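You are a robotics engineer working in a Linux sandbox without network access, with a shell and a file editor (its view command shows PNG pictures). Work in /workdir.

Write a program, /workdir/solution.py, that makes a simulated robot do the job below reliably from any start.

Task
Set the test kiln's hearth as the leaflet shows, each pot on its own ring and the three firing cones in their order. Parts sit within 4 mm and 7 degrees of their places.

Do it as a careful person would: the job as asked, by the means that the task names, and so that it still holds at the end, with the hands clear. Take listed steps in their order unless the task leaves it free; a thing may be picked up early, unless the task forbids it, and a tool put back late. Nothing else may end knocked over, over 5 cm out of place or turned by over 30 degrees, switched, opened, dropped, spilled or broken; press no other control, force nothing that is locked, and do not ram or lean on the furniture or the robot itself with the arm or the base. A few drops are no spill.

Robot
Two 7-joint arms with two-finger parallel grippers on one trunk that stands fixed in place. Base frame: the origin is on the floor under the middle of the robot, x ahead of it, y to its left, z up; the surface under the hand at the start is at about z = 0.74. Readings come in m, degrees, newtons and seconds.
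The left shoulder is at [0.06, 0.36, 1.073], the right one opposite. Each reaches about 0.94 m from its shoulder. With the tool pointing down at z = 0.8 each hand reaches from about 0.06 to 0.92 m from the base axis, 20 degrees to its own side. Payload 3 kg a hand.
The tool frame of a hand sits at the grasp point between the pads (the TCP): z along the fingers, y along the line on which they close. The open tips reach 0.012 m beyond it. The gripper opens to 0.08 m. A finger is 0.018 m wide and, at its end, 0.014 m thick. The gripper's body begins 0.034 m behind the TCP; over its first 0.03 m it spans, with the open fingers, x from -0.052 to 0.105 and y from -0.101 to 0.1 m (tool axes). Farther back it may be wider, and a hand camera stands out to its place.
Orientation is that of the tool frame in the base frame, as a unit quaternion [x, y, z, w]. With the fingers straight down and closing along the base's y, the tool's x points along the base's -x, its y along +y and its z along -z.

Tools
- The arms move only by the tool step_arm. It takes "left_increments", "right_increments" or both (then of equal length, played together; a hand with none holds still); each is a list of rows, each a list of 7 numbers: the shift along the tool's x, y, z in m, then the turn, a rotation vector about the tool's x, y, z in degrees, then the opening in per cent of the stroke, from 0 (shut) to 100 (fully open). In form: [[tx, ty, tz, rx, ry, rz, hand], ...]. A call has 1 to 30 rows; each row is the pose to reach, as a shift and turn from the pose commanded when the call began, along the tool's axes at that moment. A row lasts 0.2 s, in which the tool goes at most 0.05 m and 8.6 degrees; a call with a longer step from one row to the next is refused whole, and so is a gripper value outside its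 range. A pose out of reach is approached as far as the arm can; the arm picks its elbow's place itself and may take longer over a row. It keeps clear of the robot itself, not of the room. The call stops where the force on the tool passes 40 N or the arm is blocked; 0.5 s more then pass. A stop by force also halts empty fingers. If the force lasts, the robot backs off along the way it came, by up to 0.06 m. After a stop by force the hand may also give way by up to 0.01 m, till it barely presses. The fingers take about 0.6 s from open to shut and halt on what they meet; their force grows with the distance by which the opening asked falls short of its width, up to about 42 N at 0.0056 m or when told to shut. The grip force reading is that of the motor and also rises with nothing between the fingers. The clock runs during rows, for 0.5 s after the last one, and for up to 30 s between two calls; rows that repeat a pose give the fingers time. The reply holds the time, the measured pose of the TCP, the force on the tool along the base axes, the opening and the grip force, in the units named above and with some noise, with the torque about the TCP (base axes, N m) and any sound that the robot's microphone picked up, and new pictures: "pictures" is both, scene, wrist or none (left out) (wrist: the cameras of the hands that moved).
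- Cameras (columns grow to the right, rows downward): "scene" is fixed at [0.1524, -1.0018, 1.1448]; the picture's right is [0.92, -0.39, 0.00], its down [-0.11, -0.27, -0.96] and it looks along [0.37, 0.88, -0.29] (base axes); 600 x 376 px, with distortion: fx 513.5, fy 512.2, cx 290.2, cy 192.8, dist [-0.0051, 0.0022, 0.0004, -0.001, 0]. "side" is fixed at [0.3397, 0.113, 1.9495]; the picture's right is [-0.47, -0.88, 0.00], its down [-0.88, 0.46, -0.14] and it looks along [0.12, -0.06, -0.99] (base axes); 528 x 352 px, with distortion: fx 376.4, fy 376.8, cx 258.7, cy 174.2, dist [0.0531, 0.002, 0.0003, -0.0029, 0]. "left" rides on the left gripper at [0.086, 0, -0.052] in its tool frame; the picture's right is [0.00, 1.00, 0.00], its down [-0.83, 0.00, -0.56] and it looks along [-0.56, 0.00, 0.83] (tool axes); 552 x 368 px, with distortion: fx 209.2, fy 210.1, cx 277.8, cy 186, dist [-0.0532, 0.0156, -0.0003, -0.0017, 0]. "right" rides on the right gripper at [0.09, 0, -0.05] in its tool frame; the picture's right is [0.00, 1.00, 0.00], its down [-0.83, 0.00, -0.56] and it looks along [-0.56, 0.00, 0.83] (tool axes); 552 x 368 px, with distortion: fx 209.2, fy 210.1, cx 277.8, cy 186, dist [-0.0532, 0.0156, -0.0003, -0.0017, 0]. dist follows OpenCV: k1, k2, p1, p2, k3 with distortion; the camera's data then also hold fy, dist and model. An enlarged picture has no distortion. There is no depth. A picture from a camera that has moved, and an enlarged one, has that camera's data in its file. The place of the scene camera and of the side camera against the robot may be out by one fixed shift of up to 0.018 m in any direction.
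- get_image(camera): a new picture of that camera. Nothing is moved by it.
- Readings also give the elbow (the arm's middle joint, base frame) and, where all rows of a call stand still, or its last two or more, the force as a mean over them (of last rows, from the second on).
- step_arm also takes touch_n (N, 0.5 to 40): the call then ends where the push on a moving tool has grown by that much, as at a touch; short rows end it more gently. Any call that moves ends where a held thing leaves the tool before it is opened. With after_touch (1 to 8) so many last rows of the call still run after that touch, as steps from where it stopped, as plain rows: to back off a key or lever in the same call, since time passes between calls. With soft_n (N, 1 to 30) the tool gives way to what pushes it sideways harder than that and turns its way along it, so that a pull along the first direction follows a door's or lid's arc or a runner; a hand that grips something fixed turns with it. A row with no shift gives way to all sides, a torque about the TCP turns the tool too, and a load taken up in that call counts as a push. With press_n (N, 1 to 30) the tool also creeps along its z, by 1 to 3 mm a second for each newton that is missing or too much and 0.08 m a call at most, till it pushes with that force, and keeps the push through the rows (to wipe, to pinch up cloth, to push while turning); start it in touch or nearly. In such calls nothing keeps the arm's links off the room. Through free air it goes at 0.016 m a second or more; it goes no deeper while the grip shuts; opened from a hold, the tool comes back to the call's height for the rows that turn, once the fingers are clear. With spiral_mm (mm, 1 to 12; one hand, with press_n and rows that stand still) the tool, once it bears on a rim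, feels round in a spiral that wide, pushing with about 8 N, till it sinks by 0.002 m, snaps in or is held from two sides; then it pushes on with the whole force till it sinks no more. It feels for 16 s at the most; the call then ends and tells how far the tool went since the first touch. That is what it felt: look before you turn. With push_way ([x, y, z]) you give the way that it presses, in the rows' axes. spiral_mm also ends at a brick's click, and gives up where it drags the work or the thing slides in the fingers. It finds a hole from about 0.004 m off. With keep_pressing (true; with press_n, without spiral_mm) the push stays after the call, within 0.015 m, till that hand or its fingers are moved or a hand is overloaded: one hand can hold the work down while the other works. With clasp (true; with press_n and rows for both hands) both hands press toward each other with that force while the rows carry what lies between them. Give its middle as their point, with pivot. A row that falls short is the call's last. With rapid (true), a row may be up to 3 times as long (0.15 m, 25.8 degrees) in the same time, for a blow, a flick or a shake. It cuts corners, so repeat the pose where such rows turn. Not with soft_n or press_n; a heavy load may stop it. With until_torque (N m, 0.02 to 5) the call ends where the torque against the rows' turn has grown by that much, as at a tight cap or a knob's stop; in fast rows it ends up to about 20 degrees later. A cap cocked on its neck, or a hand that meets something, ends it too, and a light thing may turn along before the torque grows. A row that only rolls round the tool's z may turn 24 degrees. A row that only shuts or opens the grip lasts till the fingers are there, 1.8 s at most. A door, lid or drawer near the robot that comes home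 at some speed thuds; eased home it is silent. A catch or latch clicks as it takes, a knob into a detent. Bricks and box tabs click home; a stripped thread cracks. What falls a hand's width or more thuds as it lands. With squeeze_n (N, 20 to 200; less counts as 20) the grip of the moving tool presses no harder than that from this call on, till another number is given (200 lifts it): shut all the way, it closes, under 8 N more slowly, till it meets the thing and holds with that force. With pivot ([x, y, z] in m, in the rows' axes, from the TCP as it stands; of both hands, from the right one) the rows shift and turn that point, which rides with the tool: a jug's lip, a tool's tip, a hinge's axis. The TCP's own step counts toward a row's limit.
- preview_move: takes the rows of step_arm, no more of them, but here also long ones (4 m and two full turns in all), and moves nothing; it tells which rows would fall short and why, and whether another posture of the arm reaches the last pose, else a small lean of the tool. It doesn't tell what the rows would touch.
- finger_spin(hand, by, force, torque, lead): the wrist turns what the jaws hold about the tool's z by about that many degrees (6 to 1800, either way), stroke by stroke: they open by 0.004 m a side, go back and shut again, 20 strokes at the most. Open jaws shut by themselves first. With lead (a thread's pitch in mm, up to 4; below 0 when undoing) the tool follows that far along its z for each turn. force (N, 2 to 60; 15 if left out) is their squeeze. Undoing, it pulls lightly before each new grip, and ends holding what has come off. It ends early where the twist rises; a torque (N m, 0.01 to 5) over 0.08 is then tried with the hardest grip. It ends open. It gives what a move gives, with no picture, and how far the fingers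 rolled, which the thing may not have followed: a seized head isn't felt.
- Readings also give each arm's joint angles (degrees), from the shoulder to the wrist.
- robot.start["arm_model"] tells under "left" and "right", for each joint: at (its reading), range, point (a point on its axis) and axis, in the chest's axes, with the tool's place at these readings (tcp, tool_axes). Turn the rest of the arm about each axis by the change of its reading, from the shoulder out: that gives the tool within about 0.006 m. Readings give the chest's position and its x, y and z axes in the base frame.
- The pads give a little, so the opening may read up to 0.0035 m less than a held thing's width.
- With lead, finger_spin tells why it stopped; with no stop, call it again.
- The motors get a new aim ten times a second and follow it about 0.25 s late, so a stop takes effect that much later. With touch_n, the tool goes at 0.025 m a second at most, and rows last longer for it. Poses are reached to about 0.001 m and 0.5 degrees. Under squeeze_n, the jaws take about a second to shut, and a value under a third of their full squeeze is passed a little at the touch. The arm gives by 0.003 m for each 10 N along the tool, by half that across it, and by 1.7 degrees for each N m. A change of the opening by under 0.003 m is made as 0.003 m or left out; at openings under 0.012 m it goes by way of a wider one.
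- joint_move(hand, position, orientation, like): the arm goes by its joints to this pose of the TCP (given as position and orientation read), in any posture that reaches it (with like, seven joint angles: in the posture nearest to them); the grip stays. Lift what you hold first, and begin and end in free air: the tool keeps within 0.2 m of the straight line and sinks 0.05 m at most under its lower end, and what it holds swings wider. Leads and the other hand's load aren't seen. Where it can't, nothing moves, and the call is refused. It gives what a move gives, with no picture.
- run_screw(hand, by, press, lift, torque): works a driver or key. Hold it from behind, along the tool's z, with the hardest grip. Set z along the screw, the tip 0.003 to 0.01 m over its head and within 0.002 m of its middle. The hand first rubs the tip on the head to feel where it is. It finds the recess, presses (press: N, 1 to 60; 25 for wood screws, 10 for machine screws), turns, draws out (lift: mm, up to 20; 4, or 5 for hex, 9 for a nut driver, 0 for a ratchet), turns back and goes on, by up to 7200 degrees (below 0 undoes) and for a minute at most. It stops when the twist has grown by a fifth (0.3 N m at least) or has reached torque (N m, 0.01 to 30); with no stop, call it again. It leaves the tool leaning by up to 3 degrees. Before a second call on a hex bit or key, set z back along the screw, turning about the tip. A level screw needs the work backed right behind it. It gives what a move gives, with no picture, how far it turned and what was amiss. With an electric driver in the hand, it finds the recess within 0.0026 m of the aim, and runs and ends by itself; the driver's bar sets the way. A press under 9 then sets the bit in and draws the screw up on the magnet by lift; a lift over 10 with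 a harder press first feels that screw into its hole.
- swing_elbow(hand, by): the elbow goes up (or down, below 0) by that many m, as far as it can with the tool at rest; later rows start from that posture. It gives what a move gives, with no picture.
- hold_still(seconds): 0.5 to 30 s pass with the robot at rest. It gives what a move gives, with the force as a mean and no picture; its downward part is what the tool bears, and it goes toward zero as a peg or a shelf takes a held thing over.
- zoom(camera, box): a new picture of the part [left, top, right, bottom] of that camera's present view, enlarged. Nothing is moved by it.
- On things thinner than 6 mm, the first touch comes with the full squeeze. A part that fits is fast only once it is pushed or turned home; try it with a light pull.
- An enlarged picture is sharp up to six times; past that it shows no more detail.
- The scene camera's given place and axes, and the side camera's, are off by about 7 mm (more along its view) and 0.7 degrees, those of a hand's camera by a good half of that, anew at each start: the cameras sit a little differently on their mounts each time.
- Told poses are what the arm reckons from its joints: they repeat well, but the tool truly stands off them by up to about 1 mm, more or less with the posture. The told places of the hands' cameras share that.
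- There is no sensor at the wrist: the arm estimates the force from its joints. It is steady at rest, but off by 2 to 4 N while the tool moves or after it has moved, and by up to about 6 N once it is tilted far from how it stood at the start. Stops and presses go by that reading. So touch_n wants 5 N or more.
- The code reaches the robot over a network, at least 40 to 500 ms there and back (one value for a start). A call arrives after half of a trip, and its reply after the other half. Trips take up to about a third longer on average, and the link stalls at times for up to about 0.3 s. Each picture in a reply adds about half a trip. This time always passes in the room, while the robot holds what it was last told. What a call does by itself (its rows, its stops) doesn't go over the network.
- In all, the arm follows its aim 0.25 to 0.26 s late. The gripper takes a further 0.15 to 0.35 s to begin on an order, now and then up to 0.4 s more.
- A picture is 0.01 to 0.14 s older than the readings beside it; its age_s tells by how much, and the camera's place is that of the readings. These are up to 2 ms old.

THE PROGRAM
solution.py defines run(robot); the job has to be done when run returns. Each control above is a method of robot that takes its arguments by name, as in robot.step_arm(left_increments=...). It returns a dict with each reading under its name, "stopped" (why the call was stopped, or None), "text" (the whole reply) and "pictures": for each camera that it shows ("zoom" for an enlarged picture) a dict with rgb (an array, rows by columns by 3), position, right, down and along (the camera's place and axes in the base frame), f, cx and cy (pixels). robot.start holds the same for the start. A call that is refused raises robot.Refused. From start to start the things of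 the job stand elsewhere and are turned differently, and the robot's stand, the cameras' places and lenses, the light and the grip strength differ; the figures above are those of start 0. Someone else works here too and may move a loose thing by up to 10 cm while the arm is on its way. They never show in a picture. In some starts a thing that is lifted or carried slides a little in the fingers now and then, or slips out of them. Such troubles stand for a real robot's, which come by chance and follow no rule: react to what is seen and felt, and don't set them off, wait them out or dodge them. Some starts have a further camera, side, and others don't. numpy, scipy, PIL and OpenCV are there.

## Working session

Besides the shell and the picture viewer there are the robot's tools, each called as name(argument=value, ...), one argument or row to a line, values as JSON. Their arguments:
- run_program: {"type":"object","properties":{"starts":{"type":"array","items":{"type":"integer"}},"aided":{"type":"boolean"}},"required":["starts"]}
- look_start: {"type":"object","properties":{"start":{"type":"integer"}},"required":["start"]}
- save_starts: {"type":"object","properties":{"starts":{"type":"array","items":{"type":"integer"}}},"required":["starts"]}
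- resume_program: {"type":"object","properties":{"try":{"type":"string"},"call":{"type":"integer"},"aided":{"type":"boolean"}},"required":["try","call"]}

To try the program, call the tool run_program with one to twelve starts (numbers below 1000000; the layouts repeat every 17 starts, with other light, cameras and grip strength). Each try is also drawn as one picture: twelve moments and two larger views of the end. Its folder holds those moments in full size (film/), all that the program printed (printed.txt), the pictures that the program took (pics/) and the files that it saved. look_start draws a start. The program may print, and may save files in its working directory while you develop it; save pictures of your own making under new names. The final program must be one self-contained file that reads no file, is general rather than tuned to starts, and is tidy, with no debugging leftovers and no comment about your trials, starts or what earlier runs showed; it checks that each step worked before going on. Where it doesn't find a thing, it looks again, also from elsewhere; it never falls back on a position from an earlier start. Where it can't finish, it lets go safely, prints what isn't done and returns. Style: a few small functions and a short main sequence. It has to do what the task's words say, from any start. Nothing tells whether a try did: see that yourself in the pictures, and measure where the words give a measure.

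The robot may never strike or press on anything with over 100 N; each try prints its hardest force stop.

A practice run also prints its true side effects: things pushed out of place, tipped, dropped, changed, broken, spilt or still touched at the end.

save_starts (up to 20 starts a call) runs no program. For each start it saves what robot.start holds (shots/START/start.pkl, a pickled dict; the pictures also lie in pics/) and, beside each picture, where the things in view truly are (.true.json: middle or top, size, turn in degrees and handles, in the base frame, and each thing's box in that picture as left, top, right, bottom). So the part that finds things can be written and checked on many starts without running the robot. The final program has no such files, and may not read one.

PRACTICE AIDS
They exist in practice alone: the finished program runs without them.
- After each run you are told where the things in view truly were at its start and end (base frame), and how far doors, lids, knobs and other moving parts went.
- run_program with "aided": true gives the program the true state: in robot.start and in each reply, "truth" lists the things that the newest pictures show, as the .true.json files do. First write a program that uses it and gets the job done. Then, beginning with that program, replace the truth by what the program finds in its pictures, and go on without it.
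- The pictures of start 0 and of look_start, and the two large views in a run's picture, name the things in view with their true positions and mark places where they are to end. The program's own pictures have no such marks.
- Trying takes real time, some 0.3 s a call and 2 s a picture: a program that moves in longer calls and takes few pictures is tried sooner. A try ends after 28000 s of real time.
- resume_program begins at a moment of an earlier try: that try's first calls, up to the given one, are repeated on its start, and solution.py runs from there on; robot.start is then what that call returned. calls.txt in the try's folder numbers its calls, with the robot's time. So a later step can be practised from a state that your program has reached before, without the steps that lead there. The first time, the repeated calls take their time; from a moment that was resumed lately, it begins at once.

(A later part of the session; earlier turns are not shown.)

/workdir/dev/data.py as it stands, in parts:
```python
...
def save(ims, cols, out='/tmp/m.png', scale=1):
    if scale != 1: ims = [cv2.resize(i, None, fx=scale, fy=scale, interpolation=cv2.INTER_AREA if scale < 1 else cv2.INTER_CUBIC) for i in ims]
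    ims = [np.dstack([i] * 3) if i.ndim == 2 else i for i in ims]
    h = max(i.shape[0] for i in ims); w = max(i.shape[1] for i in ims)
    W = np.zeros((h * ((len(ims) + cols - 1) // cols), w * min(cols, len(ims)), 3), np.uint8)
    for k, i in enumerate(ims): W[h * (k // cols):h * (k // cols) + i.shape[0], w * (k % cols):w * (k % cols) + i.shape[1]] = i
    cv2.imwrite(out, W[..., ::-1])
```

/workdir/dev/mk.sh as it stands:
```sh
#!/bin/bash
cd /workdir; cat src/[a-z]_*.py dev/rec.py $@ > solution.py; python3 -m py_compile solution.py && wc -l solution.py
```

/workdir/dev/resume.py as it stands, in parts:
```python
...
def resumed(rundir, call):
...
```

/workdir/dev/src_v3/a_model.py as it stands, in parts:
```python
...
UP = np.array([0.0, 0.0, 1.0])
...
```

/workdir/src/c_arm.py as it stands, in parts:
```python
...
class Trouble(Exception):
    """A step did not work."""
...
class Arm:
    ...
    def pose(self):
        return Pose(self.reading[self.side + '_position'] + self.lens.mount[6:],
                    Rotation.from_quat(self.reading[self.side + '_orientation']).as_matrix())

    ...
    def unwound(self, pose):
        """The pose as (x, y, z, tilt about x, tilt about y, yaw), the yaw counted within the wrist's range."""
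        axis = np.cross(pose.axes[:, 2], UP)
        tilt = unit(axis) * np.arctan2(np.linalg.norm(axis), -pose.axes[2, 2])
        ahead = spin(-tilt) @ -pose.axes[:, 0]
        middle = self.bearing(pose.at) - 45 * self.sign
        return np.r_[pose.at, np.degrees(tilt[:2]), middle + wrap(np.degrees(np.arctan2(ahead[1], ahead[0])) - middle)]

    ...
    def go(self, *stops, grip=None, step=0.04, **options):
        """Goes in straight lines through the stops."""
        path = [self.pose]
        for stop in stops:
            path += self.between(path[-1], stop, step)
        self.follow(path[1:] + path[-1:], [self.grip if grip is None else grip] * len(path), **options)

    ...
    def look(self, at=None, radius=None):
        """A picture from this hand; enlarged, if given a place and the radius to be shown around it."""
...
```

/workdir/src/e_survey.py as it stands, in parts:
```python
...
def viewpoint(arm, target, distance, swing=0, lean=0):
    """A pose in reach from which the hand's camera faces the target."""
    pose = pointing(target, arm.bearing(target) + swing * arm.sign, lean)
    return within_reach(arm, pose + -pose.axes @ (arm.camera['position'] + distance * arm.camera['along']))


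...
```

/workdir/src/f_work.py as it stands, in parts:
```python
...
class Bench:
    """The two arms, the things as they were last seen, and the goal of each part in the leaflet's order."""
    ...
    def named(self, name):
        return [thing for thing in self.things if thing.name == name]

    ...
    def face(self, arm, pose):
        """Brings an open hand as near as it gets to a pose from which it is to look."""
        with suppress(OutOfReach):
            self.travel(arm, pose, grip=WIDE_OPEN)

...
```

```bash
cd /workdir; cat src/e_survey.py src/f_work.py
```

```text
# ---------------------------------------------------------------- getting to know the bench

WHOLE_BENCH = (0.27, 0.68)         # how far from the hearth things may stand


def within_reach(arm, pose):
    while arm.stretch(pose) > 0.68:
        pose = pose + 0.01 * (arm.shoulder - pose.at) * (1, 1, 0)
    return pose


def viewpoint(arm, target, distance, swing=0, lean=0):
    """A pose in reach from which the hand's camera faces the target."""
    pose = pointing(target, arm.bearing(target) + swing * arm.sign, lean)
    return within_reach(arm, pose + -pose.axes @ (arm.camera['position'] + distance * arm.camera['along']))


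def parking(arm):
    return pointing((0.45, 0.42 * arm.sign, 1.08))


def overview(arm, yaw=0):
    """Poses from which a hand's camera takes in its side of the bench."""
    return [within_reach(arm, pointing((x, y * arm.sign, 1.08), yaw * arm.sign, lean)) for x, y, lean in (
        (0.50, 0.42, -10), (0.68, 0.40, -15), (0.52, 0.10, -10), (0.66, 0.10, -15))]


def pictures_from(arm, poses, *zoom):
    """Pictures from the poses, after which the hand is parked."""
    views = []
    for pose in poses:
        arm.go(pose)
        views.append(arm.look(*zoom))
    arm.go(arm.pose + max(1.08 - arm.pose.at[2], 0) * UP, parking(arm))
    arm.straighten()
    return views


def first_look(arms, hearth):
    """Each hand in turn pictures its side of the bench and then the hearth from all round."""
    wide, close = [], []
    for arm in arms:
        pictures_from(arm, [])
    for arm in arms:
        wide += pictures_from(arm, overview(arm))
        guesses = search(hearth.moved(Pose(np.array([0.68, 0, BENCH]))), wide[-4:], (0.25, 0.25), cell=0.004)
        if not guesses:
            raise Trouble('the hearth was not found')
        hearth.set(guesses[0][1])
        middle = hearth.spot((0, 0))
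        close += pictures_from(arm, [viewpoint(arm, middle, *how) for how in (
            (0.28, 90, 0), (0.26, 40, -20), (0.33, 0, 15), (0.26, -60, -10), (0.28, -130, 0))], middle, 0.11)
    calibrate(arms, wide + close, hearth)
    return wide


def calibrate(arms, views, hearth):
    """Finds how each camera sits on its hand, and the hearth's place, from the rings in all views."""
    sightings = []
    for view in views:
        seen = hearth.moved(hearth)
        if fit(seen, [view], (20, 20, 14, 0, 0, 3)) > 0.4 and fit(seen, [view], (2, 2, 2, 1, 1, 1)) > 0.6:
            trace = Trace(seen, view, view.clear(), 0.001)
            offsets, strength = trace.peaks()
            sightings.append((trace, offsets, np.sqrt(strength)))
    if any(sum(trace.view.lens is arm.lens for trace, _, _ in sightings) < 4 for arm in arms):
        raise Trouble("the hearth's rings were not seen well enough to calibrate the cameras")

    def misfit(x):
        for k, arm in enumerate(arms):
            arm.lens.mount[:] = x[4 + 9 * k:13 + 9 * k]
        hearth.set(Pose(x[:3], spin(x[3] * UP)))
        priors = np.r_[(x[2] - BENCH) / 0.0001, x[4:] / np.tile(np.repeat([0.006, 0.007, 0.0007], 3), len(arms))]
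        return np.concatenate([weight * (trace.shifts(hearth) - offsets) / 0.0013 for trace, offsets, weight in sightings] + [priors])
    x = least_squares(misfit, np.r_[hearth.at, np.radians(hearth.yaw), np.zeros(9 * len(arms))], x_scale=0.001).x
    misfit(least_squares(misfit, x, x_scale=0.001, loss='soft_l1', f_scale=0.6).x)


def room_heights(views, things):
    """Tall wherever the bench's top is not seen (kiln, leaflet, wall), but level beyond its open front and right
    edges; and the corner where these meet."""
    grid = CORNER + CELL * np.dstack(np.indices(CELLS))
    free = plan_view(views, [view.clear() for view in views], 'bench', grid, BENCH)[0] > 0.6
    free = cv2.morphologyEx(free.astype(np.uint8), cv2.MORPH_OPEN, disc(0.005))
    front, right = np.argmax(free.sum(1) * CELL > 0.6), np.argmax(free.sum(0) * CELL > 0.2)
    covered = Relief(0, things).widened[max(MARGINS)] > 0
    tall = cv2.morphologyEx(((free == 0) & ~covered).astype(np.uint8), cv2.MORPH_OPEN, disc(0.03))
    tall[:front + 14] = tall[front + 14]
    tall[:, :right + 14] = tall[:, [right + 14]]
    return np.where(tall, BENCH + 0.34, BENCH).astype(np.float32), grid[front, right]


def cone_in(rack, colour, views):
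    """The cone of that colour, in the rack's hole where most of that colour stands."""
    def seen(hole):
        points = np.array([[rack.spot(hole, z) for z in (0.025, 0.035, 0.045)]])
        return sum(sample(view.like(colour), view.project(points)).sum() for view in views)
    return Thing(rack.spot(max(RACK_HOLES, key=seen), CONE_FOOT), rack.axes, colour + ' cone', CONE, colour)


# ---------------------------------------------------------------- the bench and what is known of it

class Bench:
    """The two arms, the things as they were last seen, and the goal of each part in the leaflet's order."""

    def __init__(self, robot):
        self.arms = [Arm(robot, side) for side in SIDES]
        self.hearth = part('hearth', HEARTH, 'brick')
        self.things, self.goals = [self.hearth], {}
        self.room, self.corner = BENCH, CORNER
        self.stops = []            # where an arm has met something or fallen short

    def others(self, *left_out):
        return [thing for thing in self.things if thing not in left_out]

    def relief(self, *left_out):
        return Relief(self.room, self.others(*left_out))

    def named(self, name):
        return [thing for thing in self.things if thing.name == name]

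    def to_do(self):
        return [thing for thing, goal in self.goals.items() if not seated(thing, goal, 1.25)]

    def arm_for(self, thing):
        return self.arms[int(thing.at[1] < self.hearth.at[1])]

    def socket(self, pose):
        """The thing into whose hole this pose goes and that hole, or None."""
        return next(((thing, hole) for thing in self.things for hole in thing.shape.holes
                     if np.linalg.norm((thing.spot(hole) - pose.at)[:2]) < 0.007
                     and 0.002 < pose.at[2] - thing.at[2] < thing.shape.height), None)

    def park(self):
        """Takes both hands out of the way; one that still holds something first lowers it till it rests."""
        for arm in sorted(self.arms, key=lambda arm: -arm.pose.axes[2, 2]):
            if arm.load:
                arm.go(arm.pose + (BENCH - arm.load.points[:, 2].min() - 0.005) * UP, step=0.005, touch_n=6)
                arm.set_grip(min(arm.opening + 0.012, WIDE_OPEN))
            if np.linalg.norm(arm.pose.at - parking(arm).at) > 0.01:
                with suppress(OutOfReach):
                    self.travel(arm, parking(arm))
                arm.straighten()

    def face(self, arm, pose):
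        """Brings an open hand as near as it gets to a pose from which it is to look."""
        with suppress(OutOfReach):
            self.travel(arm, pose, grip=WIDE_OPEN)

    def travel(self, arm, end, grip=None):
        """Up, across and down, no higher than hand and load need to clear everything."""
        relief, start = self.relief(arm.load), arm.pose
        carried = finger_points(max(arm.opening, grip or 0))
        if arm.load:
            carried = np.r_[carried, start.inverse().world(surface(arm.load))]
        level = max(pose.at[2] + relief.depth(np.r_[arm_points(arm, pose), pose.world(carried)], 0.010) + 0.015
                    for pose in [start] + arm.between(start, end, 0.012))
        above = [pose + max(min(level, 1.12) - pose.at[2], 0) * UP for pose in (start, end)]
        if arm.load and not arm.can_reach(*above, end):
            raise OutOfReach(arm, end, 'would fall short')
        if above[0].at[2] > start.at[2] + 0.002:
            arm.go(above[0], step=0.02)
        arm.go(above[1], end, grip=grip, step=0.03 if arm.load else 0.045)

    def survey(self):
        views = first_look(self.arms, self.hearth)
        wanted = [part('three-ring shelf', MIDDLE_SHELF, 'white'), part('top shelf', TOP_SHELF, 'white')]
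        wanted += [part(colour + ' cup', CUP, colour) for colour in ('yellow', 'red', 'white')]
        wanted += [part(colour + ' bottle', BOTTLE, colour) for colour in ('green', 'blue', 'black')]
        wanted += [part('short prop', SHORT_PROP, 'brown') for _ in PINS] + [part('jar', JAR, 'brown')]
        wanted += [part('tall prop', TALL_PROP, 'tan') for _ in PINS] + [part('lid', LID, 'brown')]
        wanted += [part('rack', RACK, 'tan'), part('cone holder', HOLDER, 'brick')]
        yaws = [-50, 50]
        for thing in wanted:
            while not find(thing, [Pose(self.hearth.at + STAND.height * thing.shelf * UP)], views, WHOLE_BENCH, self.things):
                if not yaws:
                    raise Trouble(f'the {thing.name} was not found')
                yaw = yaws.pop()
                views += [view for arm in self.arms for view in pictures_from(arm, overview(arm, yaw))]
            self.things.append(thing)
        self.things += [Thing(shelf.at - STAND.height * UP, shelf.axes, 'stand', STAND) for shelf in wanted[:2]]
        self.things += [cone_in(*self.named('rack'), colour, views) for colour in CONE_COLOURS]
        self.room, self.corner = room_heights(views, self.things)

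    def sight(self, arm, thing, play=None, frame=None):
        """Measures the thing in an enlarged picture. Returns whether it was there."""
        view = arm.look(thing.middle, 0.6 * max(thing.shape.height, 2 * thing.shape.radius) + 0.012)
        seen, known = thing.moved(thing), self.others(thing)
        if fit(seen, [view], play, known, frame) < 0.62 or view.coloured(seen, 'bench', known) > 0.3:
            return False
        thing.set(seen)
        return True

    def centred(self, arm, pose):
        """The pose itself or, if it goes into a hole, the pose in that hole as it is seen now."""
        if not (pose.upright and self.socket(pose)):
            return pose
        thing, hole = self.socket(pose)
        if not self.sight(arm, thing):
            raise Lost(thing, 'is not where it was')
        return Pose(np.r_[thing.spot(hole)[:2], pose.at[2]], pose.axes)

    def review(self, arm):
        """Sees that the loose things in view still stand where they stood."""
        view = arm.look()
        for thing in self.others(self.hearth):
            if thing.at[2] < BENCH + 0.002 and thing.colour and view.coloured(thing, 'bench', self.others(thing)) > 0.5:
                raise Lost(thing, 'has been moved')

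    def resting(self, thing):
        """The poses in which a thing may have come to rest about its last place: on any top or in a hole, at any tilt."""
        if thing.shape not in GRIPS:
            return [Pose(np.r_[thing.at[:2], BENCH + STAND.height * thing.shelf])]
        near = [other for other in self.others(thing) if other.shape.flat and gaps(thing.at * (1, 1, 0), other) < 0.06]
        levels = [BENCH] + [other.spot((0, 0))[2] for other in near]
        levels += [other.at[2] + CONE_FOOT for other in near if other.shape.holes and thing.shape is CONE]
        levels += [self.goals[thing].at[2]] * bool(gaps(thing.at * (1, 1, 0), self.hearth) < 0.06)
        ways = [thing.shape.tilted(tilt) for tilt in range(0, 181, 18)] + [BOTTLE.tilted(90, 45)] * (thing.shape is BOTTLE)
        return [way + np.r_[thing.at[:2], level] for level in set(np.round(levels, 3)) for way in ways]

    def look_for(self, thing):
        """Finds a thing anew: from several sides of where it was last, then all over the bench."""
        self.park()
        arm, poses, views = self.arm_for(thing), self.resting(thing), []
        riders = {rider: thing.inverse() @ rider for rider in self.things if thing in (self.socket(rider) or ())}
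        target = np.r_[thing.at[:2], max(pose.at[2] for pose in poses if pose.upright)]
        rounds = [([(arm, viewpoint(arm, target, 0.24, swing, -10)) for swing in (0, 70, -75, -130)], (0.13, 0.13)),
                  ([(arm, pose) for arm in self.arms for pose in overview(arm) + [parking(arm)]], (0.4, 0.9))]
        for stations, span in rounds:
            relief = self.relief()
            for arm, pose in stations:
                self.face(arm, pose + max(relief.depth(arm_points(arm, pose), 0.016) + 0.06, 0) * UP)
                views.append(arm.look())
            if find(thing, poses, views, span, self.others(thing, *riders)):
                for rider, seat in riders.items():
                    rider.set(thing @ seat)
                return
        raise Trouble(f'the {thing.name} was not found again')

    def inspect(self, parts):
        """Measures the parts of one level once more, from a second side where one is hidden."""
        target = self.hearth.spot((0, 0), min(thing.middle[2] for thing in parts) - BENCH)
        for arm in self.arms[::-1]:
            if parts:
                self.park()
                self.face(arm, viewpoint(arm, target, 0.24, 0, -10))
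                parts = [thing for thing in parts if not self.sight(arm, thing)]
        for thing in parts:
            self.look_for(thing)
```

```bash
cd /workdir; cat src/g_parts.py src/z_main.py
```

```text
# ---------------------------------------------------------------- handling the small parts

class NoWay(Trouble):
    """No grasp has room."""

    def __init__(self, thing):
        super().__init__(f'no way was found to take the {thing.name} to its place')


def seated(thing, goal, slack=1.0):
    twist = wrap(thing.yaw - goal.yaw, thing.shape.period) if thing.shape.period else 0
    return thing.upright and np.linalg.norm(thing.at - goal.at) < 0.0028 * slack and abs(twist) < 4.5 * slack


def over(thing, tool, gap):
    """The tool raised, with the fingers sliding past the thing, till their tips are that far clear of it."""
    way = unit(UP - tool.axes[2, 1] * tool.axes[:, 1])
    return tool + ((thing.points @ way).max() - (tool.world(finger_points(0.02)) @ way).min() + gap) * way


def choose(bench, thing, goal):
    """The best plan that the arm can carry out and that keeps away from where it has met something."""
    for plan in plans(bench.arms, bench.relief(thing), thing, goal)[:8]:
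        ends = thing @ plan.pick, goal @ plan.place
        met = any(stop.arm is plan.arm and alike(stop.pose, end, 0.08, 18) for stop in bench.stops for end in ends)
        if not met and plan.arm.can_reach(*(end + rise * UP for end in ends for rise in (0.08, 0, 0.08))):
            return plan
    raise NoWay(thing)


def take(bench, plan, thing):
    arm, grip = plan.arm, plan.grip
    above = over(thing, thing @ plan.pick, 0.02)
    bench.travel(arm, above + max(BENCH + 0.16 - above.at[2], 0) * UP, grip=grip.width + grip.spare)
    bench.review(arm)
    arm.go(above, step=0.025)
    thing.set(bench.centred(arm, thing))
    if not bench.sight(arm, thing, (1.5, 1.5, 0, 0, 0, 3) if thing.upright and bench.socket(thing) else None):
        raise Lost(thing, 'is not where it was')
    tool = thing @ plan.pick
    across, clear = tool.axes[:, 1], over(thing, tool, 0.004)
    for shift in (0, 0.0015, -0.0015):
        arm.go(clear + shift * across, step=0.008)
        arm.go(tool + shift * across, step=0.005, touch_n=7)
        if arm.pose.at[2] < tool.at[2] + 0.003:
            break
    else:
        raise Lost(thing, 'was in the way of the fingers')
    arm.set_grip(0, squeeze_n=20 if thing.shape is CONE else 200)
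    if abs(arm.opening - grip.width) > 0.004:
        arm.set_grip(grip.width + grip.spare)
        raise Lost(thing, 'was missed by the fingers')
    thing.set(thing + (arm.pose.at - tool.at) @ across * across)
    arm.load = thing


def feel_held(bench, plan):
    """Measures how the load sits in the fingers; from the side the camera can't tell."""
    thing = plan.arm.load
    if not plan.sideways:
        bench.sight(plan.arm, thing, (6, 2, 8, 2, 8, 5 * bool(thing.shape.period)), plan.arm.pose)


def put(bench, plan, goal):
    """Sets the load down on the goal and lets go. Returns whether it sits there."""
    arm, thing = plan.arm, plan.arm.load
    turning, on_bench = plan.place @ plan.pick.inverse(), thing.moved(goal).points[:, 2].min() < BENCH + 0.003
    engages, hover = (0, 0.03) if on_bench else (ENGAGES.get(thing.shape, 0), 0.014)
    press = 0.006 if on_bench else 0.003 if thing.shape is CONE else -0.0005       # a shelf would tip under a push

    def tool(height):
        return goal @ turning @ thing.inverse() @ arm.pose + height * UP
    bench.travel(arm, tool(engages + hover))
    goal = bench.centred(arm, goal)
    feel_held(bench, plan)
    for attempt, shift in enumerate([(0, 0), (0, 0), *0.0018 * compass(4), *0.003 * compass(6)]):
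        arm.settle(tool(engages + 0.003) + np.r_[shift, 0], 0.0005 if thing.shape is CONE else 0.001)
        arm.go(arm.pose + (goal.at[2] - thing.at[2] - press) * UP, step=0.0012, touch_n=6)
        if thing.at[2] < goal.at[2] + 0.004 or (attempt and not engages):
            break
        arm.go(arm.pose + 0.014 * UP, step=0.005)
        feel_held(bench, plan)
    else:
        raise Trouble(f'the {thing.name} would not go into its place')
    thing.set(goal @ turning)
    if not let_go(bench, plan, thing):
        bench.look_for(thing)
    return seated(thing, goal)


def let_go(bench, plan, thing):
    """Opens the fingers and lifts them off; a part that clings to a pad is set down again.
    Returns whether the part is then seen standing there."""
    arm, low = plan.arm, plan.arm.pose
    for wider in (0, 0.008, 0.016):
        arm.set_grip(plan.grip.width + min(plan.grip.spare, 0.012) + wider)
        arm.go(over(thing, low, 0.02), step=0.008)
        if plan.sideways or not thing.upright:
            return False
        if bench.sight(arm, thing):
            return True
        if not bench.sight(arm, thing.moved(thing + (arm.pose.at - low.at)), (6, 12, 8, 12, 12, 0), arm.pose):
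            return False
        arm.go(low + -0.003 * UP, step=0.005, touch_n=6)
    raise Trouble(f'the {thing.name} clings to the fingers')


def transfer(bench, thing, goal):
    """Takes the thing to the goal, or back to where it stood if that fails. Returns whether it sits on the goal."""
    plan = choose(bench, thing, goal)
    take(bench, plan, thing)
    origin = Pose(thing.at, thing.axes)
    try:
        return put(bench, plan, goal)
    finally:
        if plan.arm.load:
            put(bench, replace(plan, place=plan.pick), origin)


# ---------------------------------------------------------------- handling the shelves

def lay_shelf(bench, shelf, goal):
    """Levers the shelf off its stand and lays it on the props, or back on its stand if that fails."""
    arm = bench.arm_for(shelf)
    bench.face(arm, viewpoint(arm, shelf.middle, 0.27, 0, -10))
    bench.review(arm)
    if not bench.sight(arm, shelf, (6, 6, 0, 0, 0, 4)):
        raise Lost(shelf, 'is not where it was')
    ways = shelf_plans(arm, bench.room, bench.others(shelf), shelf, goal)
    if not ways:
        raise NoWay(shelf)
    plan = ways[min(sum(stop.arm is arm for stop in bench.stops), len(ways) - 1)]
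    path, origin = levering(shelf, plan), Pose(shelf.at, shelf.axes)
    take_shelf(bench, plan, shelf, path)
    try:
        return put_shelf(bench, plan, goal)
    finally:
        if arm.load:
            bench.travel(arm, path[-1][0])
            ease_off(arm, path[::-1])
            shelf.set(origin)


def take_shelf(bench, plan, shelf, path):
    arm = plan.arm
    bench.travel(arm, path[0][0] + 0.06 * UP, grip=path[0][1])
    arm.go(path[0][0], step=0.02)
    for pose, opening in path[1:]:
        arm.go(pose, grip=opening, step=0.005)
    arm.go(arm.pose + -0.004 * UP, grip=0, squeeze_n=200)
    arm.set_grip(0)
    if abs(arm.opening - shelf.shape.height) > 0.003:
        ease_off(arm, path[::-1])
        raise Lost(shelf, 'was missed by the fingers')
    outward = arm.sign * shelf.axes[:, 1]
    shelf.set(arm.pose @ plan.hold.inverse())
    arm.load = shelf
    arm.go(arm.pose + (0.035 * UP + 0.012 * outward), step=0.008)


def ease_off(arm, path):
    """Opens the fingers little by little and draws them off a shelf."""
    for opening in np.arange(0.013, path[0][1], 0.006):
        arm.set_grip(opening)
    for pose, opening in path:
        arm.go(pose, grip=opening, step=0.008)


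def put_shelf(bench, plan, goal):
    """Lowers the held shelf over the pins while the other hand's camera watches it."""
    arm, shelf = plan.arm, plan.arm.load
    watcher = next(other for other in bench.arms if other is not arm)

    def tool(height):
        return landing(goal, arm.sign) @ shelf.inverse() @ arm.pose + height * UP
    bench.travel(arm, tool(0.04))
    bench.face(watcher, viewpoint(watcher, shelf.middle, 0.27, 0, -10))
    for shift in [(0, 0), (0, 0), *0.002 * compass(4)]:
        for play in ((12, 12, 8, 3, 3, 6), (4, 4, 3, 1, 1, 2)):
            if not bench.sight(watcher, shelf, play):
                raise Trouble(f'the {shelf.name} was not seen in the hand')
            arm.go(tool(0.025) + np.r_[shift, 0], step=0.005)
        arm.go(tool(0.001) + np.r_[shift, 0], step=0.0015, touch_n=7)
        if shelf.at[2] < goal.at[2] + 0.01:
            break
        arm.go(tool(0.028), step=0.005)
    else:
        raise Trouble(f'the {shelf.name} would not go over the pins')
    ease_off(arm, leaving(goal, replace(plan, hold=shelf.inverse() @ arm.pose)))
    shelf.set(goal)
    if not (bench.sight(watcher, shelf, (5, 5, 5, 2, 2, 3)) and seated(shelf, goal)):
        raise Trouble(f'the {shelf.name} does not lie on its props')
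    return True


# ---------------------------------------------------------------- the job

def bring(bench, thing, goal):
    """Brings the thing to the goal, seeing to whatever is moved, dropped or in the way meanwhile."""
    for _ in range(8):
        try:
            bench.park()
            if thing.fallen:
                stand_up(bench, thing)
            elif (lay_shelf if thing.shelf else transfer)(bench, thing, goal):
                return
        except Lost as loss:
            print(loss)
            bench.look_for(loss.thing)
        except Blocked as stop:
            print(stop)
            bench.stops.append(stop)
        except NoWay:
            if not (tug(bench, thing) or clear_around(bench, thing)):
                raise
    raise Trouble(f'the {thing.name} would not sit in its place')


def stand_up(bench, thing):
    """Turns a fallen thing back onto its foot or, failing that, lays it where that can be done."""
    for pose in free_spots(bench, thing, bench.others(thing))[:6]:
        with suppress(NoWay):
            return transfer(bench, thing, pose)
    raise NoWay(thing)


def open_bench(bench, thing, reliefs, lanes):
    """Places on the bench with room for the thing, out of the lanes; the nearest first."""
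    reach = max(thing.shape.radius, thing.fallen * thing.shape.height / 2) + 0.012
    around = np.c_[np.r_[compass(8) / 2, compass(24)] * reach, np.full(32, 0.001)]
    places = itertools.product(np.arange(bench.corner[0] + reach + 0.008, 1, 0.02), np.arange(bench.corner[1] + 0.1, 0.7, 0.02))
    spots = [Pose(np.array([x, y, BENCH]), turn('z', 37 * k)) for k, (x, y) in enumerate(places)]
    return [spot for spot in sorted(spots, key=lambda spot: np.linalg.norm(spot.at - thing.at))
            if max(relief.depth(spot.world(around), 0.016) for relief in reliefs) < 0 and gaps(lanes, thing.moved(spot)).min() > 0.025]


def free_spots(bench, thing, later, lanes=np.zeros((1, 3)), worst=np.inf):
    """Poses on the bench, best first, from which the thing can go on when the bench is as in later."""
    now, then, shape = bench.relief(thing), Relief(bench.room, later), thing.shape
    tilts = (0, RIGHTS[shape] / 2, RIGHTS[shape], 135 if shape is LID else 88) if thing.fallen else (0,)
    spots = open_bench(bench, thing, (now, then), lanes) if plans(bench.arms, now, thing, thing) else []
    found = []
    for k, spot in enumerate(spots[:600:5]):
        for rank, tilt in enumerate(tilts):
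            pose = spot @ shape.tilted(tilt)
            there = plans(bench.arms, now, thing, pose)
            step = (thing.moved(pose), spot @ shape.tilted(tilts[1])) if rank == 3 else (thing.moved(spot), bench.goals[thing])
            onward = there and plans(bench.arms, then, *step)
            if onward and onward[0].cost < worst:
                found.append((there[0].cost + onward[0].cost + (0, 2, 4, 16)[rank] + 10 * np.linalg.norm(spot.at - thing.at), pose))
        if any(cost < 5 + 0.6 * k for cost, _ in found):
            break
    if not found:
        raise NoWay(thing)
    return [pose for _, pose in sorted(found, key=lambda way: way[0])]


def tugs(bench, thing):
    """The ways to slide a part a little, under the shut finger tips, to where it can be taken: cost, arm, tool, shift."""
    relief, top = bench.relief(thing), np.r_[thing.middle[:2], thing.points[:, 2].max()]
    tools = [pointing(top, yaw, lean) @ Pose(-0.012 * UP) for yaw in range(0, 360, 15) for lean in (0, -15, 15, 30)]
    for shift in np.c_[np.r_[0.02 * compass(12), 0.04 * compass(12)], np.zeros(24)]:
        end = thing.moved(thing + shift)
        free = max(relief.depth(surface(thing) + share * shift + 0.002 * UP, 0.003) for share in (0.5, 1)) < 0
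        if free and (end.middle[:2] > bench.corner + 0.03).all():
            for onward, arm, tool in itertools.product(plans(bench.arms, relief, end, end)[:1], bench.arms, tools):
                cost = max(relief.cost(arm, tool + share * shift, 0) for share in (0, 0.5, 1)) + 8 * (1 + tool.axes[2, 2])
                yield onward.cost / 2 + cost + 50 * np.linalg.norm(shift), arm, tool, shift


def wedged(bench, thing):
    return not any(plan.cost < 18 for plan in plans(bench.arms, bench.relief(thing), thing, thing))


def tug(bench, thing):
    """Slides a low part that is wedged out into the open. Returns whether it did."""
    if not (thing.fallen or thing.shape is HOLDER) or not wedged(bench, thing):
        return False
    bench.park()
    for cost, arm, tool, shift in sorted(tugs(bench, thing), key=lambda way: way[0])[:8]:
        if cost < np.inf and arm.can_reach(tool + 0.08 * UP, tool, tool + shift):
            bench.travel(arm, tool + 0.05 * UP, grip=0)
            arm.go(tool + -0.004 * UP, step=0.004, touch_n=6)
            arm.go(arm.pose + shift, step=0.002, press_n=9)
            thing.set(thing + shift)
            arm.go(arm.pose + 0.03 * UP, step=0.005)
            bench.look_for(thing)
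            return True
    return False


def clear_around(bench, thing):
    """Moves the nearest loose part away from the thing. Returns whether there was one."""
    reach = thing.shape.radius + 0.09
    near = [other for other in bench.to_do() if other is not thing and not other.shelf and not bench.socket(other)
            and np.linalg.norm((other.middle - thing.middle)[:2]) < reach + 0.02]
    for other in sorted(near, key=lambda other: np.linalg.norm(other.middle - thing.middle)):
        zone = np.c_[thing.middle[:2] + np.concatenate([share * reach * compass(24) for share in (0.3, 0.65, 1)]), np.zeros(72)]
        with suppress(NoWay):
            bring(bench, other, free_spots(bench, other, bench.others(other), zone)[0])
            return True
    return False


def make_room(bench):
    """Looks ahead through the steps and sets aside what a shelf would hit or the stack would shut in."""
    parts, futures, lanes = bench.to_do(), [], []
    loose = [thing for thing in parts if thing.upright and not thing.shelf and not bench.socket(thing)]
    for k, thing in enumerate(parts):
        futures.append(bench.others(*parts[:k + 1]) + [earlier.moved(bench.goals[earlier]) for earlier in parts[:k]])
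        if thing.shelf:
            fixed = [other for other in futures[k] if other not in loose]
            lanes += [(k, plan.lane) for plan in shelf_plans(bench.arm_for(thing), bench.room, fixed, thing, bench.goals[thing])[:1]]
    for k, thing in enumerate(parts):
        if thing in loose:
            ahead = np.concatenate([lane for when, lane in lanes if when < k] + [np.zeros((1, 3))])
            ways = plans(bench.arms, Relief(bench.room, futures[k]), thing, bench.goals[thing])
            cost = ways[0].cost if ways and gaps(ahead, thing).min() > 0.012 else np.inf
            for _ in range(0 if ways else 3):
                if wedged(bench, thing) and not tug(bench, thing):
                    clear_around(bench, thing)
            if cost > 9:
                with suppress(NoWay):
                    bring(bench, thing, free_spots(bench, thing, futures[k], ahead, cost - 2)[0])


def leaflet(bench):
    """The parts in the leaflet's order, each with its place."""
    first = HEARTH.height
    second = first + 0.088 + MIDDLE_SHELF.height
    third = second + 0.060 + TOP_SHELF.height
    steps = [('tall prop', first, PINS), ('black bottle', first, [BACK_RING]), ('green bottle', first, [LEFT_RING]),
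             ('blue bottle', first, [RIGHT_RING]), ('three-ring shelf', second - MIDDLE_SHELF.height, [(0, 0)]),
             ('short prop', second, PINS), ('red cup', second, [BACK_RING]), ('white cup', second, [LEFT_RING]),
             ('yellow cup', second, [RIGHT_RING]), ('top shelf', third - TOP_SHELF.height, [(0, 0)]),
             ('cone holder', third, [HOLDER_FRAME]), ('jar', third, [JAR_RING]), ('lid', third + JAR.height - ENGAGES[LID], [JAR_RING])]
    steps += [(colour + ' cone', third + CONE_FOOT, [np.add(HOLDER_FRAME, hole)]) for colour, hole in zip(CONE_COLOURS, CONE_HOLES)]
    return {thing: Pose(bench.hearth.spot(place, level), bench.hearth.axes) for name, level, places in steps
            for thing, place in zip(sorted(bench.named(name), key=lambda thing: thing.at[1]), places)}


def set_level(bench, parts):
    """Sets the parts that stand on one level, looks them over and sets again what is off."""
    make_room(bench)
    for _ in range(3):
        for thing in parts:
            if thing in bench.to_do():
                bring(bench, thing, bench.goals[thing])
        bench.inspect([thing for thing in parts if not thing.shelf])
        if not set(parts) & set(bench.to_do()):
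            return
    raise Trouble('a level would not stay as it was set')


def run(robot):
    bench = Bench(robot)
    try:
        bench.survey()
        bench.goals = leaflet(bench)
        parts = list(bench.goals)
        middle, top = (k for k, thing in enumerate(parts) if thing.shelf)
        for level in (parts[:middle], parts[middle:top], parts[top:]):
            set_level(bench, level)
    except (Trouble, robot.Refused) as trouble:
        print(f'Stopped because {trouble}. Not set:', ', '.join(thing.name for thing in bench.to_do()) or 'all parts')
    with suppress(Trouble, robot.Refused):
        bench.park()
```

```bash
cd /workdir; ls runs/026_start108 runs/026_start108/film runs/026_start108/pics; cat runs/026_start108/calls.txt | tail -20; cat runs/026_start108/printed.txt; cat /tmp/x.py; cat dev/resume.py; cat dev/rec.py
```

```text
runs/026_start108:
calls.txt
film
film.png
joints.txt
log.pkl
pics
printed.txt
solution.py
trace.txt

runs/026_start108/film:
00_0s.png
01_11s.png
02_17s.png
03_29s.png
04_37s.png
05_50s.png
06_55s.png
07_70s.png
08_77s.png
09_117s.png
10_126s.png
11_135s.png

runs/026_start108/pics:
061_left.json
061_left.png
062_right.json
062_right.png
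35 63.3 s zoom
36 66.5 s step_arm
37 66.7 s zoom
38 70.0 s step_arm
39 70.2 s zoom
40 73.6 s step_arm
41 73.9 s zoom
42 77.3 s step_arm
43 77.5 s zoom
44 83.2 s step_arm
45 84.7 s step_arm
46 86.5 s joint_move
47 86.8 s get_image
48 87.2 s get_image
49 117.5 s preview_move
50 121.8 s step_arm
51 125.6 s step_arm
52 128.7 s step_arm
53 130.6 s step_arm
54 134.7 s step_arm
Stopped because the right arm fell short. Not set: tall prop, tall prop, tall prop, black bottle, green bottle, blue bottle, three-ring shelf, short prop, short prop, short prop, red cup, white cup, yellow cup, top shelf, cone holder, jar, lid, pink cone, yellow cone, green cone
resumed('024_start108', 46)
def set_level(bench, parts):
    make_room(bench); raise Trouble('end of the test')

# ---- dev: go on from a saved state
def restore(bench, rundir, call):
    D = pickle.load(open('/workdir/runs/' + rundir + '/log.pkl', 'rb')); S = D['states'][call]
    K = {'hearth':(HEARTH,'brick'),'three-ring shelf':(MIDDLE_SHELF,'white'),'top shelf':(TOP_SHELF,'white'),'short prop':(SHORT_PROP,'brown'),'tall prop':(TALL_PROP,'tan'),'jar':(JAR,'brown'),'lid':(LID,'brown'),'rack':(RACK,'tan'),'cone holder':(HOLDER,'brick'),'stand':(STAND,'')}
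    bench.things = [Thing(at, ax, n, *(K.get(n) or ({'cup':CUP,'bottle':BOTTLE,'cone':CONE}[n.split()[1]], n.split()[0]))) for n, at, ax in S['things']]
    bench.hearth = bench.things[0]; bench.corner, room = corner_of(S, D['room'])
    bench.room = np.where(room, BENCH + 0.34, BENCH).astype(np.float32)
    for a in bench.arms:
        a.lens.mount[:] = S['mounts'][a.side]
        first = next(l for l in D['log'] if l['hand'] == a.side)
        View(first['pic'], a.lens, []).like('bench')
    bench.goals = {bench.things[k]: Pose(at, ax) for k, at, ax in S['steps']}
def resumed(rundir, call):
    def survey(self): restore(self, rundir, call)
    Bench.survey = survey
    globals()['leaflet'] = lambda bench: bench.goals
    _i = Arm.__init__
    def init(self, robot, side):
        S0 = pickle.load(open('/workdir/shots/0/start.pkl', 'rb')); L = pickle.load(open('/workdir/runs/' + rundir + '/log.pkl', 'rb'))['log']
        robot.start.setdefault('arm_model', S0['arm_model']); robot.start.setdefault('chest position', S0['chest position'])
        robot.start['pictures'] = dict(robot.start.get('pictures') or {}, **robot.get_image(camera=side)['pictures'])
        _i(self, robot, side); self.grip = self.opening
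    Arm.__init__ = init

def corner_of(S, room):
    if 'corner' in S: return S['corner'], room
    room = room.copy(); i = int((S['front'] + 0.1 - CORNER[0]) / CELL); j = np.argmax(~room[i]); room[:, :j + 14] = room[:, [j + 14]]
    return np.array([S['front'], CORNER[1] + j * CELL]), room


# ---- dev instrumentation
import pickle, time, traceback, os
LOG = []; TRUTH = {}; OUT = open('trace.txt', 'w'); CALLS = [0]; JOINTS = open('joints.txt', 'w')
def note(*a):
    print(CALLS[0], *a, file=OUT, flush=True)
def r1(x): return np.round(np.array(x) * 1000, 1).tolist()
class Spy:
    def __init__(s, r): s.r = r; s.start = r.start; s.Refused = r.Refused
    def __getattr__(s, n):
        def f(**kw):
            CALLS[0] += 1
            out = getattr(s.r, n)(**kw)
            if out.get('truth'): TRUTH['now'] = out['truth']
            if n == 'preview_move' and 'short' in out['text']: note('   preview:', out['text'][:200])
            if n == 'step_arm':
                h = 'left' if 'left_increments' in kw else 'right'
                if out['stopped']: note('   STOP', out['stopped'][:90], out[h + '_position'], out[h + '_force'], out[h + '_opening'])
                snd = {k: v for k, v in out.items() if 'sound' in k or 'hear' in k}
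                if snd: note('   SOUND', snd)
                print(CALLS[0], h, out[h + '_position'], [round(a) for a in out[h + '_joint angles']], out[h + '_elbow'], out[h + '_force'], out[h + '_opening'], file=JOINTS, flush=True)
                TRUTH['elbow'] = max(TRUTH.get('elbow', 0), out['left_elbow'][1])
            return out
        return f
def true_of(thing):
    key = {'three-ring shelf': 'three', 'top shelf': 'top kiln', 'tall prop': 'tall', 'short prop': 'short', 'jar': 'brown', 'lid': 'salt jar lid', 'cone holder': 'cone plaque'}.get(thing.name, thing.name.split()[0])
    c = [t for t in TRUTH.get('now', []) if t['name'].startswith(key) and thing.name.split()[-1].replace('holder', 'plaque') in t['name']]
    return min(c, key=lambda t: np.linalg.norm(t['centre'] - thing.middle)) if c else None
_look = Arm.look
def _logged(self, at=None, radius=None):
    v = _look(self, at, radius)
    LOG.append(dict(call=CALLS[0], hand=self.side, pose=(self.pose.at, self.pose.axes), opening=self.opening, pic=v.picture, truth=TRUTH.get('now')))
    return v
Arm.look = _logged
_fit = fit
def fit(thing, views, play=None, known=(), frame=None):
    before = thing.moved(thing); share = _fit(thing, views, play, known, frame)
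    if len(views) == 1 and LOG and views[0].picture is LOG[-1]['pic'] and 'dist' not in views[0].picture and thing.name != 'hearth':
        LOG[-1].setdefault('fits', []).append(dict(name=thing.name, before=(before.at, before.axes), after=(thing.at, thing.axes), play=play, share=share, frame=frame and (frame.at, frame.axes), known=[(t.name, t.at, t.axes) for t in known]))
        t = true_of(thing)
        note('  fit', thing.name, 'held' if play and play[2] else '', 'share %.2f' % share, 'moved', r1(thing.at - before.at), 'tilt %.1f' % np.degrees(np.arccos(min(1, thing.axes[2, 2]))), 'dyaw %.1f' % wrap(thing.yaw - before.yaw), 'z %.4f' % thing.at[2],
             ('err', r1(thing.middle - t['centre']), t['tilt'], round(wrap(thing.yaw - t['yaw'], 90)) if thing.shape.period else '') if t else '')
    return share
_move = Arm.go
def _moved(self, *stops, **kw):
    _move(self, *stops, **kw); st = self.reading['stopped']
    e = self.pose.at - stops[-1].at; a = np.degrees(Rotation.from_matrix(self.pose.axes.T @ stops[-1].axes).magnitude())
    if not st and (np.linalg.norm(e) > 0.0045 or a > 1.5): note('   OFF', self.side, r1(e), round(a, 1), 'at', np.round(stops[-1].at, 3), 'stretch %.3f' % self.stretch(stops[-1]), self.reading[self.side + '_joint angles'])
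Arm.go = _moved
_grip = Arm.set_grip
def _gripped(self, opening, **kw):
    _grip(self, opening, **kw)
    if opening == 0: note('  shut', self.opening, self.reading[self.side + '_finger_force'], self.reading[self.side + '_force'])
Arm.set_grip = _gripped
_settle = Arm.settle
def _settled(self, pose, within):
    c = CALLS[0]; _settle(self, pose, within); note('  settle', CALLS[0] - c, r1(self.pose.at - pose.at))
Arm.settle = _settled
def _wrap(name, text, after=None):
    f = getattr(Bench, name, None) or globals()[name]
    def g(self, *a, **k):
        note(name, text(self, *a))
        try: r = f(self, *a, **k)
        except Trouble as e:
            note('  !!', type(e).__name__, e); raise
        if after: note('  ->', name, after(self, r, *a))
        return r
    if hasattr(Bench, name): setattr(Bench, name, g)
    else: globals()[name] = g
def _state(b):
    return dict(things=[(t.name, t.at, t.axes) for t in b.things], mounts={a.side: a.lens.mount.copy() for a in b.arms}, steps=[(b.things.index(t), g.at, g.axes) for t, g in b.goals.items()], corner=b.corner)
STATES = {}
def _start(b, t, g, *a):
    STATES[CALLS[0]] = _state(b); return '%s %s -> %s' % (t.name, np.round(t.at, 3), r1(g.at - b.hearth.at))
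def _found(b, r, t):
    tr = true_of(t); return '%s middle %s tilt %.0f' % (t.name, np.round(t.middle, 3), np.degrees(np.arccos(min(1, t.axes[2, 2])))) + (' err %s tilt %s' % (r1(t.middle - tr['centre']), tr['tilt']) if tr else '')
_wrap('bring', _start)
_wrap('take', lambda b, p, t: '%s cost %.1f tips %d pick %s place %s' % (p.arm.side, p.cost, 1000 * p.grip.tips, np.round(p.arm.unwound(t @ p.pick)[3:]), np.round(np.degrees(np.arctan2(-p.place.axes[1, 0], -p.place.axes[0, 0])))))
_wrap('take_shelf', lambda b, p, t, *a: '%s cost %.1f hold %s %s' % (p.arm.side, p.cost, r1(p.hold.at), np.round(p.hold.axes[:, 2], 2)))
_wrap('look_for', lambda b, t: t.name, _found); _wrap('free_spots', lambda b, t, *a: t.name, lambda b, r, *a: '%s tilt %.0f' % (np.round(r[0].at, 3), np.degrees(np.arccos(min(1, r[0].axes[2, 2]))))); _wrap('inspect', lambda b, p: ''); _wrap('clear_around', lambda b, t: t.name); _wrap('tug', lambda b, t: '%s %s' % (t.name, np.round(t.middle, 3)), lambda b, r, t: r)
_init = Bench.__init__
def _inited(self, robot):
    _init(self, robot); TRUTH['bench'] = self
Bench.__init__ = _inited
_run = run
def run(robot):
    t0 = time.time()
    try: _run(Spy(robot))
    except Exception: print(traceback.format_exc()[-900:])
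    b = TRUTH['bench']
    note('end', 'elbow y', TRUTH.get('elbow'), 'hearth', b.hearth.at, 'cpu', round(time.process_time()), 'real', round(time.time() - t0))
    pickle.dump(dict(log=LOG, mounts={a.side: a.lens.mount for a in b.arms}, hearth=(b.hearth.at, b.hearth.axes), states=STATES, room=np.asarray(b.room) > 0.9), open('log.pkl', 'wb'))
```

```bash
cd /workdir; python3 -c "
from PIL import Image
ims=[Image.open(f'runs/026_start108/film/{n}.png') for n in ('09_117s','10_126s','11_135s')]
print([i.size for i in ims])
w=sum(i.size[0] for i in ims); m=Image.new('RGB',(w,ims[0].size[1])); x=0
for i in ims: m.paste(i,(x,0)); x+=i.size[0]
m.save('/tmp/m.png')
"
```

```text
[(640, 400), (640, 400), (640, 400)]
```

View /workdir/runs/026_start108/film.png

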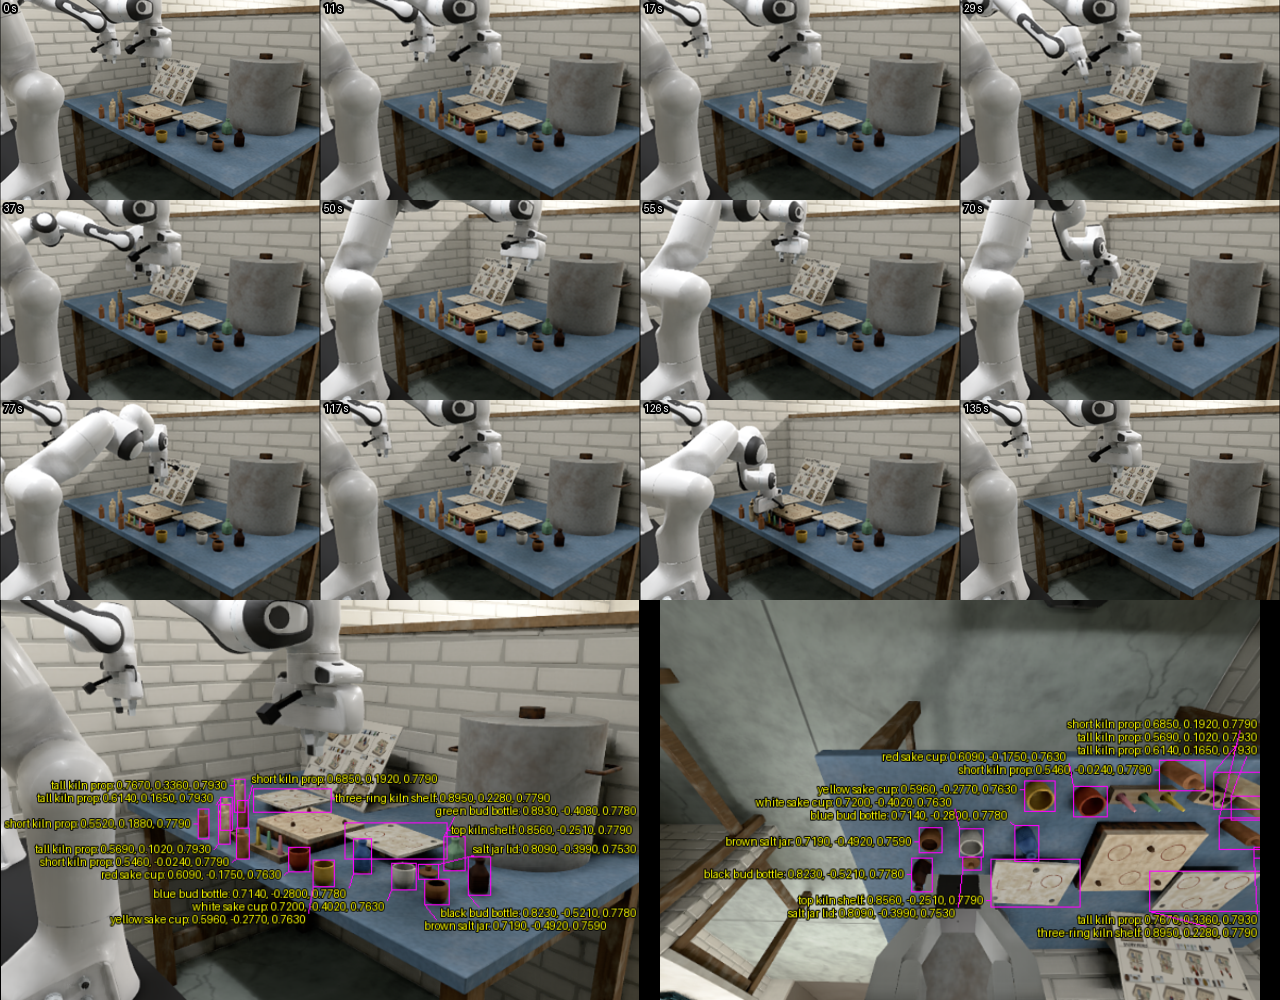

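```bash
cd /workdir; cat > /tmp/x.py <<'EOF'
resumed('024_start108', 46)
def set_level(bench, parts):
    left, right = bench.arms
    thing, = bench.named('cone holder')
    print(thing.at, thing.yaw, right.pose.at, right.unwound(right.pose), right.opening)
    bench.face(left, viewpoint(left, thing.middle + (0,0.08,0), 0.33, 0, 20))
    left.look(thing.middle, 0.08); right.look()
    for k in range(3):
        right.go(right.pose + -0.003 * UP, step=0.004, touch_n=6)
        print(right.pose.at, right.reading['right_force'], right.reading['stopped'])
        left.look(thing.middle, 0.08)
    right.go(right.pose + 0.06*UP)
    right.look(); left.look(thing.middle, 0.08)
    raise Trouble('end of the test')
Bench.park = lambda self: None
EOF
sh dev/mk.sh dev/resume.py /tmp/x.py
```

```text
1664 solution.py
```

resume_program(
  try="026_start108",
  call=51,
  aided=true,
)

```text
start 108: the program ran to its end; ended at 136 s after 14 calls; force stops 0; side effects: none; picture: runs/027_start108/film.png
truly, at the start (base frame, m): tall kiln prop middle [0.614, 0.165, 0.793], turned -26.0 degrees; tall kiln prop middle [0.569, 0.102, 0.793], turned 98.0 degrees; tall kiln prop middle [0.767, 0.336, 0.793], turned -85.0 degrees; green bud bottle middle [0.893, -0.408, 0.778], turned -15.0 degrees; black bud bottle middle [0.823, -0.521, 0.778], turned -131.0 degrees; blue bud bottle middle [0.714, -0.28, 0.778], turned 125.0 degrees; three-ring kiln shelf middle [0.895, 0.228, 0.779], turned -90.0 degrees; short kiln prop middle [0.552, 0.188, 0.779], turned 45.0 degrees; short kiln prop middle [0.685, 0.192, 0.779], turned -8.0 degrees; short kiln prop middle [0.546, -0.024, 0.779], turned 55.0 degrees; white sake cup middle [0.72, -0.402, 0.763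], turned -97.0 degrees; red sake cup middle [0.609, -0.175, 0.763], turned -95.0 degrees; yellow sake cup middle [0.596, -0.277, 0.763], turned -64.0 degrees; top kiln shelf middle [0.856, -0.251, 0.779], turned -95.0 degrees; brown salt jar middle [0.719, -0.492, 0.759], turned -156.0 degrees; salt jar lid middle [0.809, -0.399, 0.753], turned -171.0 degrees
truly, at the end (base frame, m): tall kiln prop middle [0.614, 0.165, 0.793], turned -26.0 degrees; tall kiln prop middle [0.569, 0.102, 0.793], turned 98.0 degrees; tall kiln prop middle [0.767, 0.336, 0.793], turned -85.0 degrees; green bud bottle middle [0.893, -0.408, 0.778], turned -15.0 degrees; black bud bottle middle [0.823, -0.521, 0.778], turned -131.0 degrees; blue bud bottle middle [0.714, -0.28, 0.778], turned 125.0 degrees; three-ring kiln shelf middle [0.895, 0.228, 0.779], turned -90.0 degrees; short kiln prop middle [0.552, 0.188, 0.779], turned 45.0 degrees; short kiln prop middle [0.685, 0.192, 0.779], turned -8.0 degrees; short kiln prop middle [0.546, -0.024, 0.779], turned 55.0 degrees; white sake cup middle [0.72, -0.402, 0.763], turned -97.0 degrees; red sake cup middle [0.609, -0.175, 0.763], turned -95.0 degrees; yellow sake cup middle [0.596, -0.277, 0.763], turned -64.0 degrees; top kiln shelf middle [0.856, -0.251, 0.779], turned -95.0 degrees; brown salt jar middle [0.719, -0.492, 0.759], turned -156.0 degrees; salt jar lid middle [0.809, -0.399, 0.753], turned -171.0 degrees
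[0.65582766 0.07012349 0.74001265] -10.711497152589628 [0.6558798  0.07037107 0.7663385 ] [ 6.55879803e-01  7.03710656e-02  7.66338503e-01 -6.98050835e-02
 -9.08956178e-02  1.04953656e+02] 0.0
[0.6560798  0.06997107 0.7635385 ] [-0.4, 0.8, -0.1] None
[0.6560798  0.06987107 0.7604385 ] [-0.3, 0.2, 0.8] None
[0.6559798  0.07007107 0.7575385 ] [-0.5, 0.2, 1.4] None
Stopped because end of the test. Not set: tall prop, tall prop, tall prop, black bottle, green bottle, blue bottle, three-ring shelf, short prop, short prop, short prop, red cup, white cup, yellow cup, top shelf, cone holder, jar, lid, pink cone, yellow cone, green cone
```

```bash
cd /workdir; ls runs/027_start108/pics/*.png; python3 -c "
from PIL import Image
import glob
fs=sorted(glob.glob('runs/027_start108/pics/*.png'))
ims=[Image.open(f).convert('RGB').resize((552,368)) for f in fs]
m=Image.new('RGB',(552*3,368*3))
for k,i in enumerate(ims[:9]): m.paste(i,(552*(k%3),368*(k//3)))
m.save('/tmp/m.png')
"
```

```text
runs/027_start108/pics/070_left.png
runs/027_start108/pics/071_right.png
runs/027_start108/pics/073_zoom.png
runs/027_start108/pics/074_right.png
runs/027_start108/pics/076_zoom.png
runs/027_start108/pics/078_zoom.png
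runs/027_start108/pics/081_zoom.png
runs/027_start108/pics/083_right.png
runs/027_start108/pics/084_zoom.png
```

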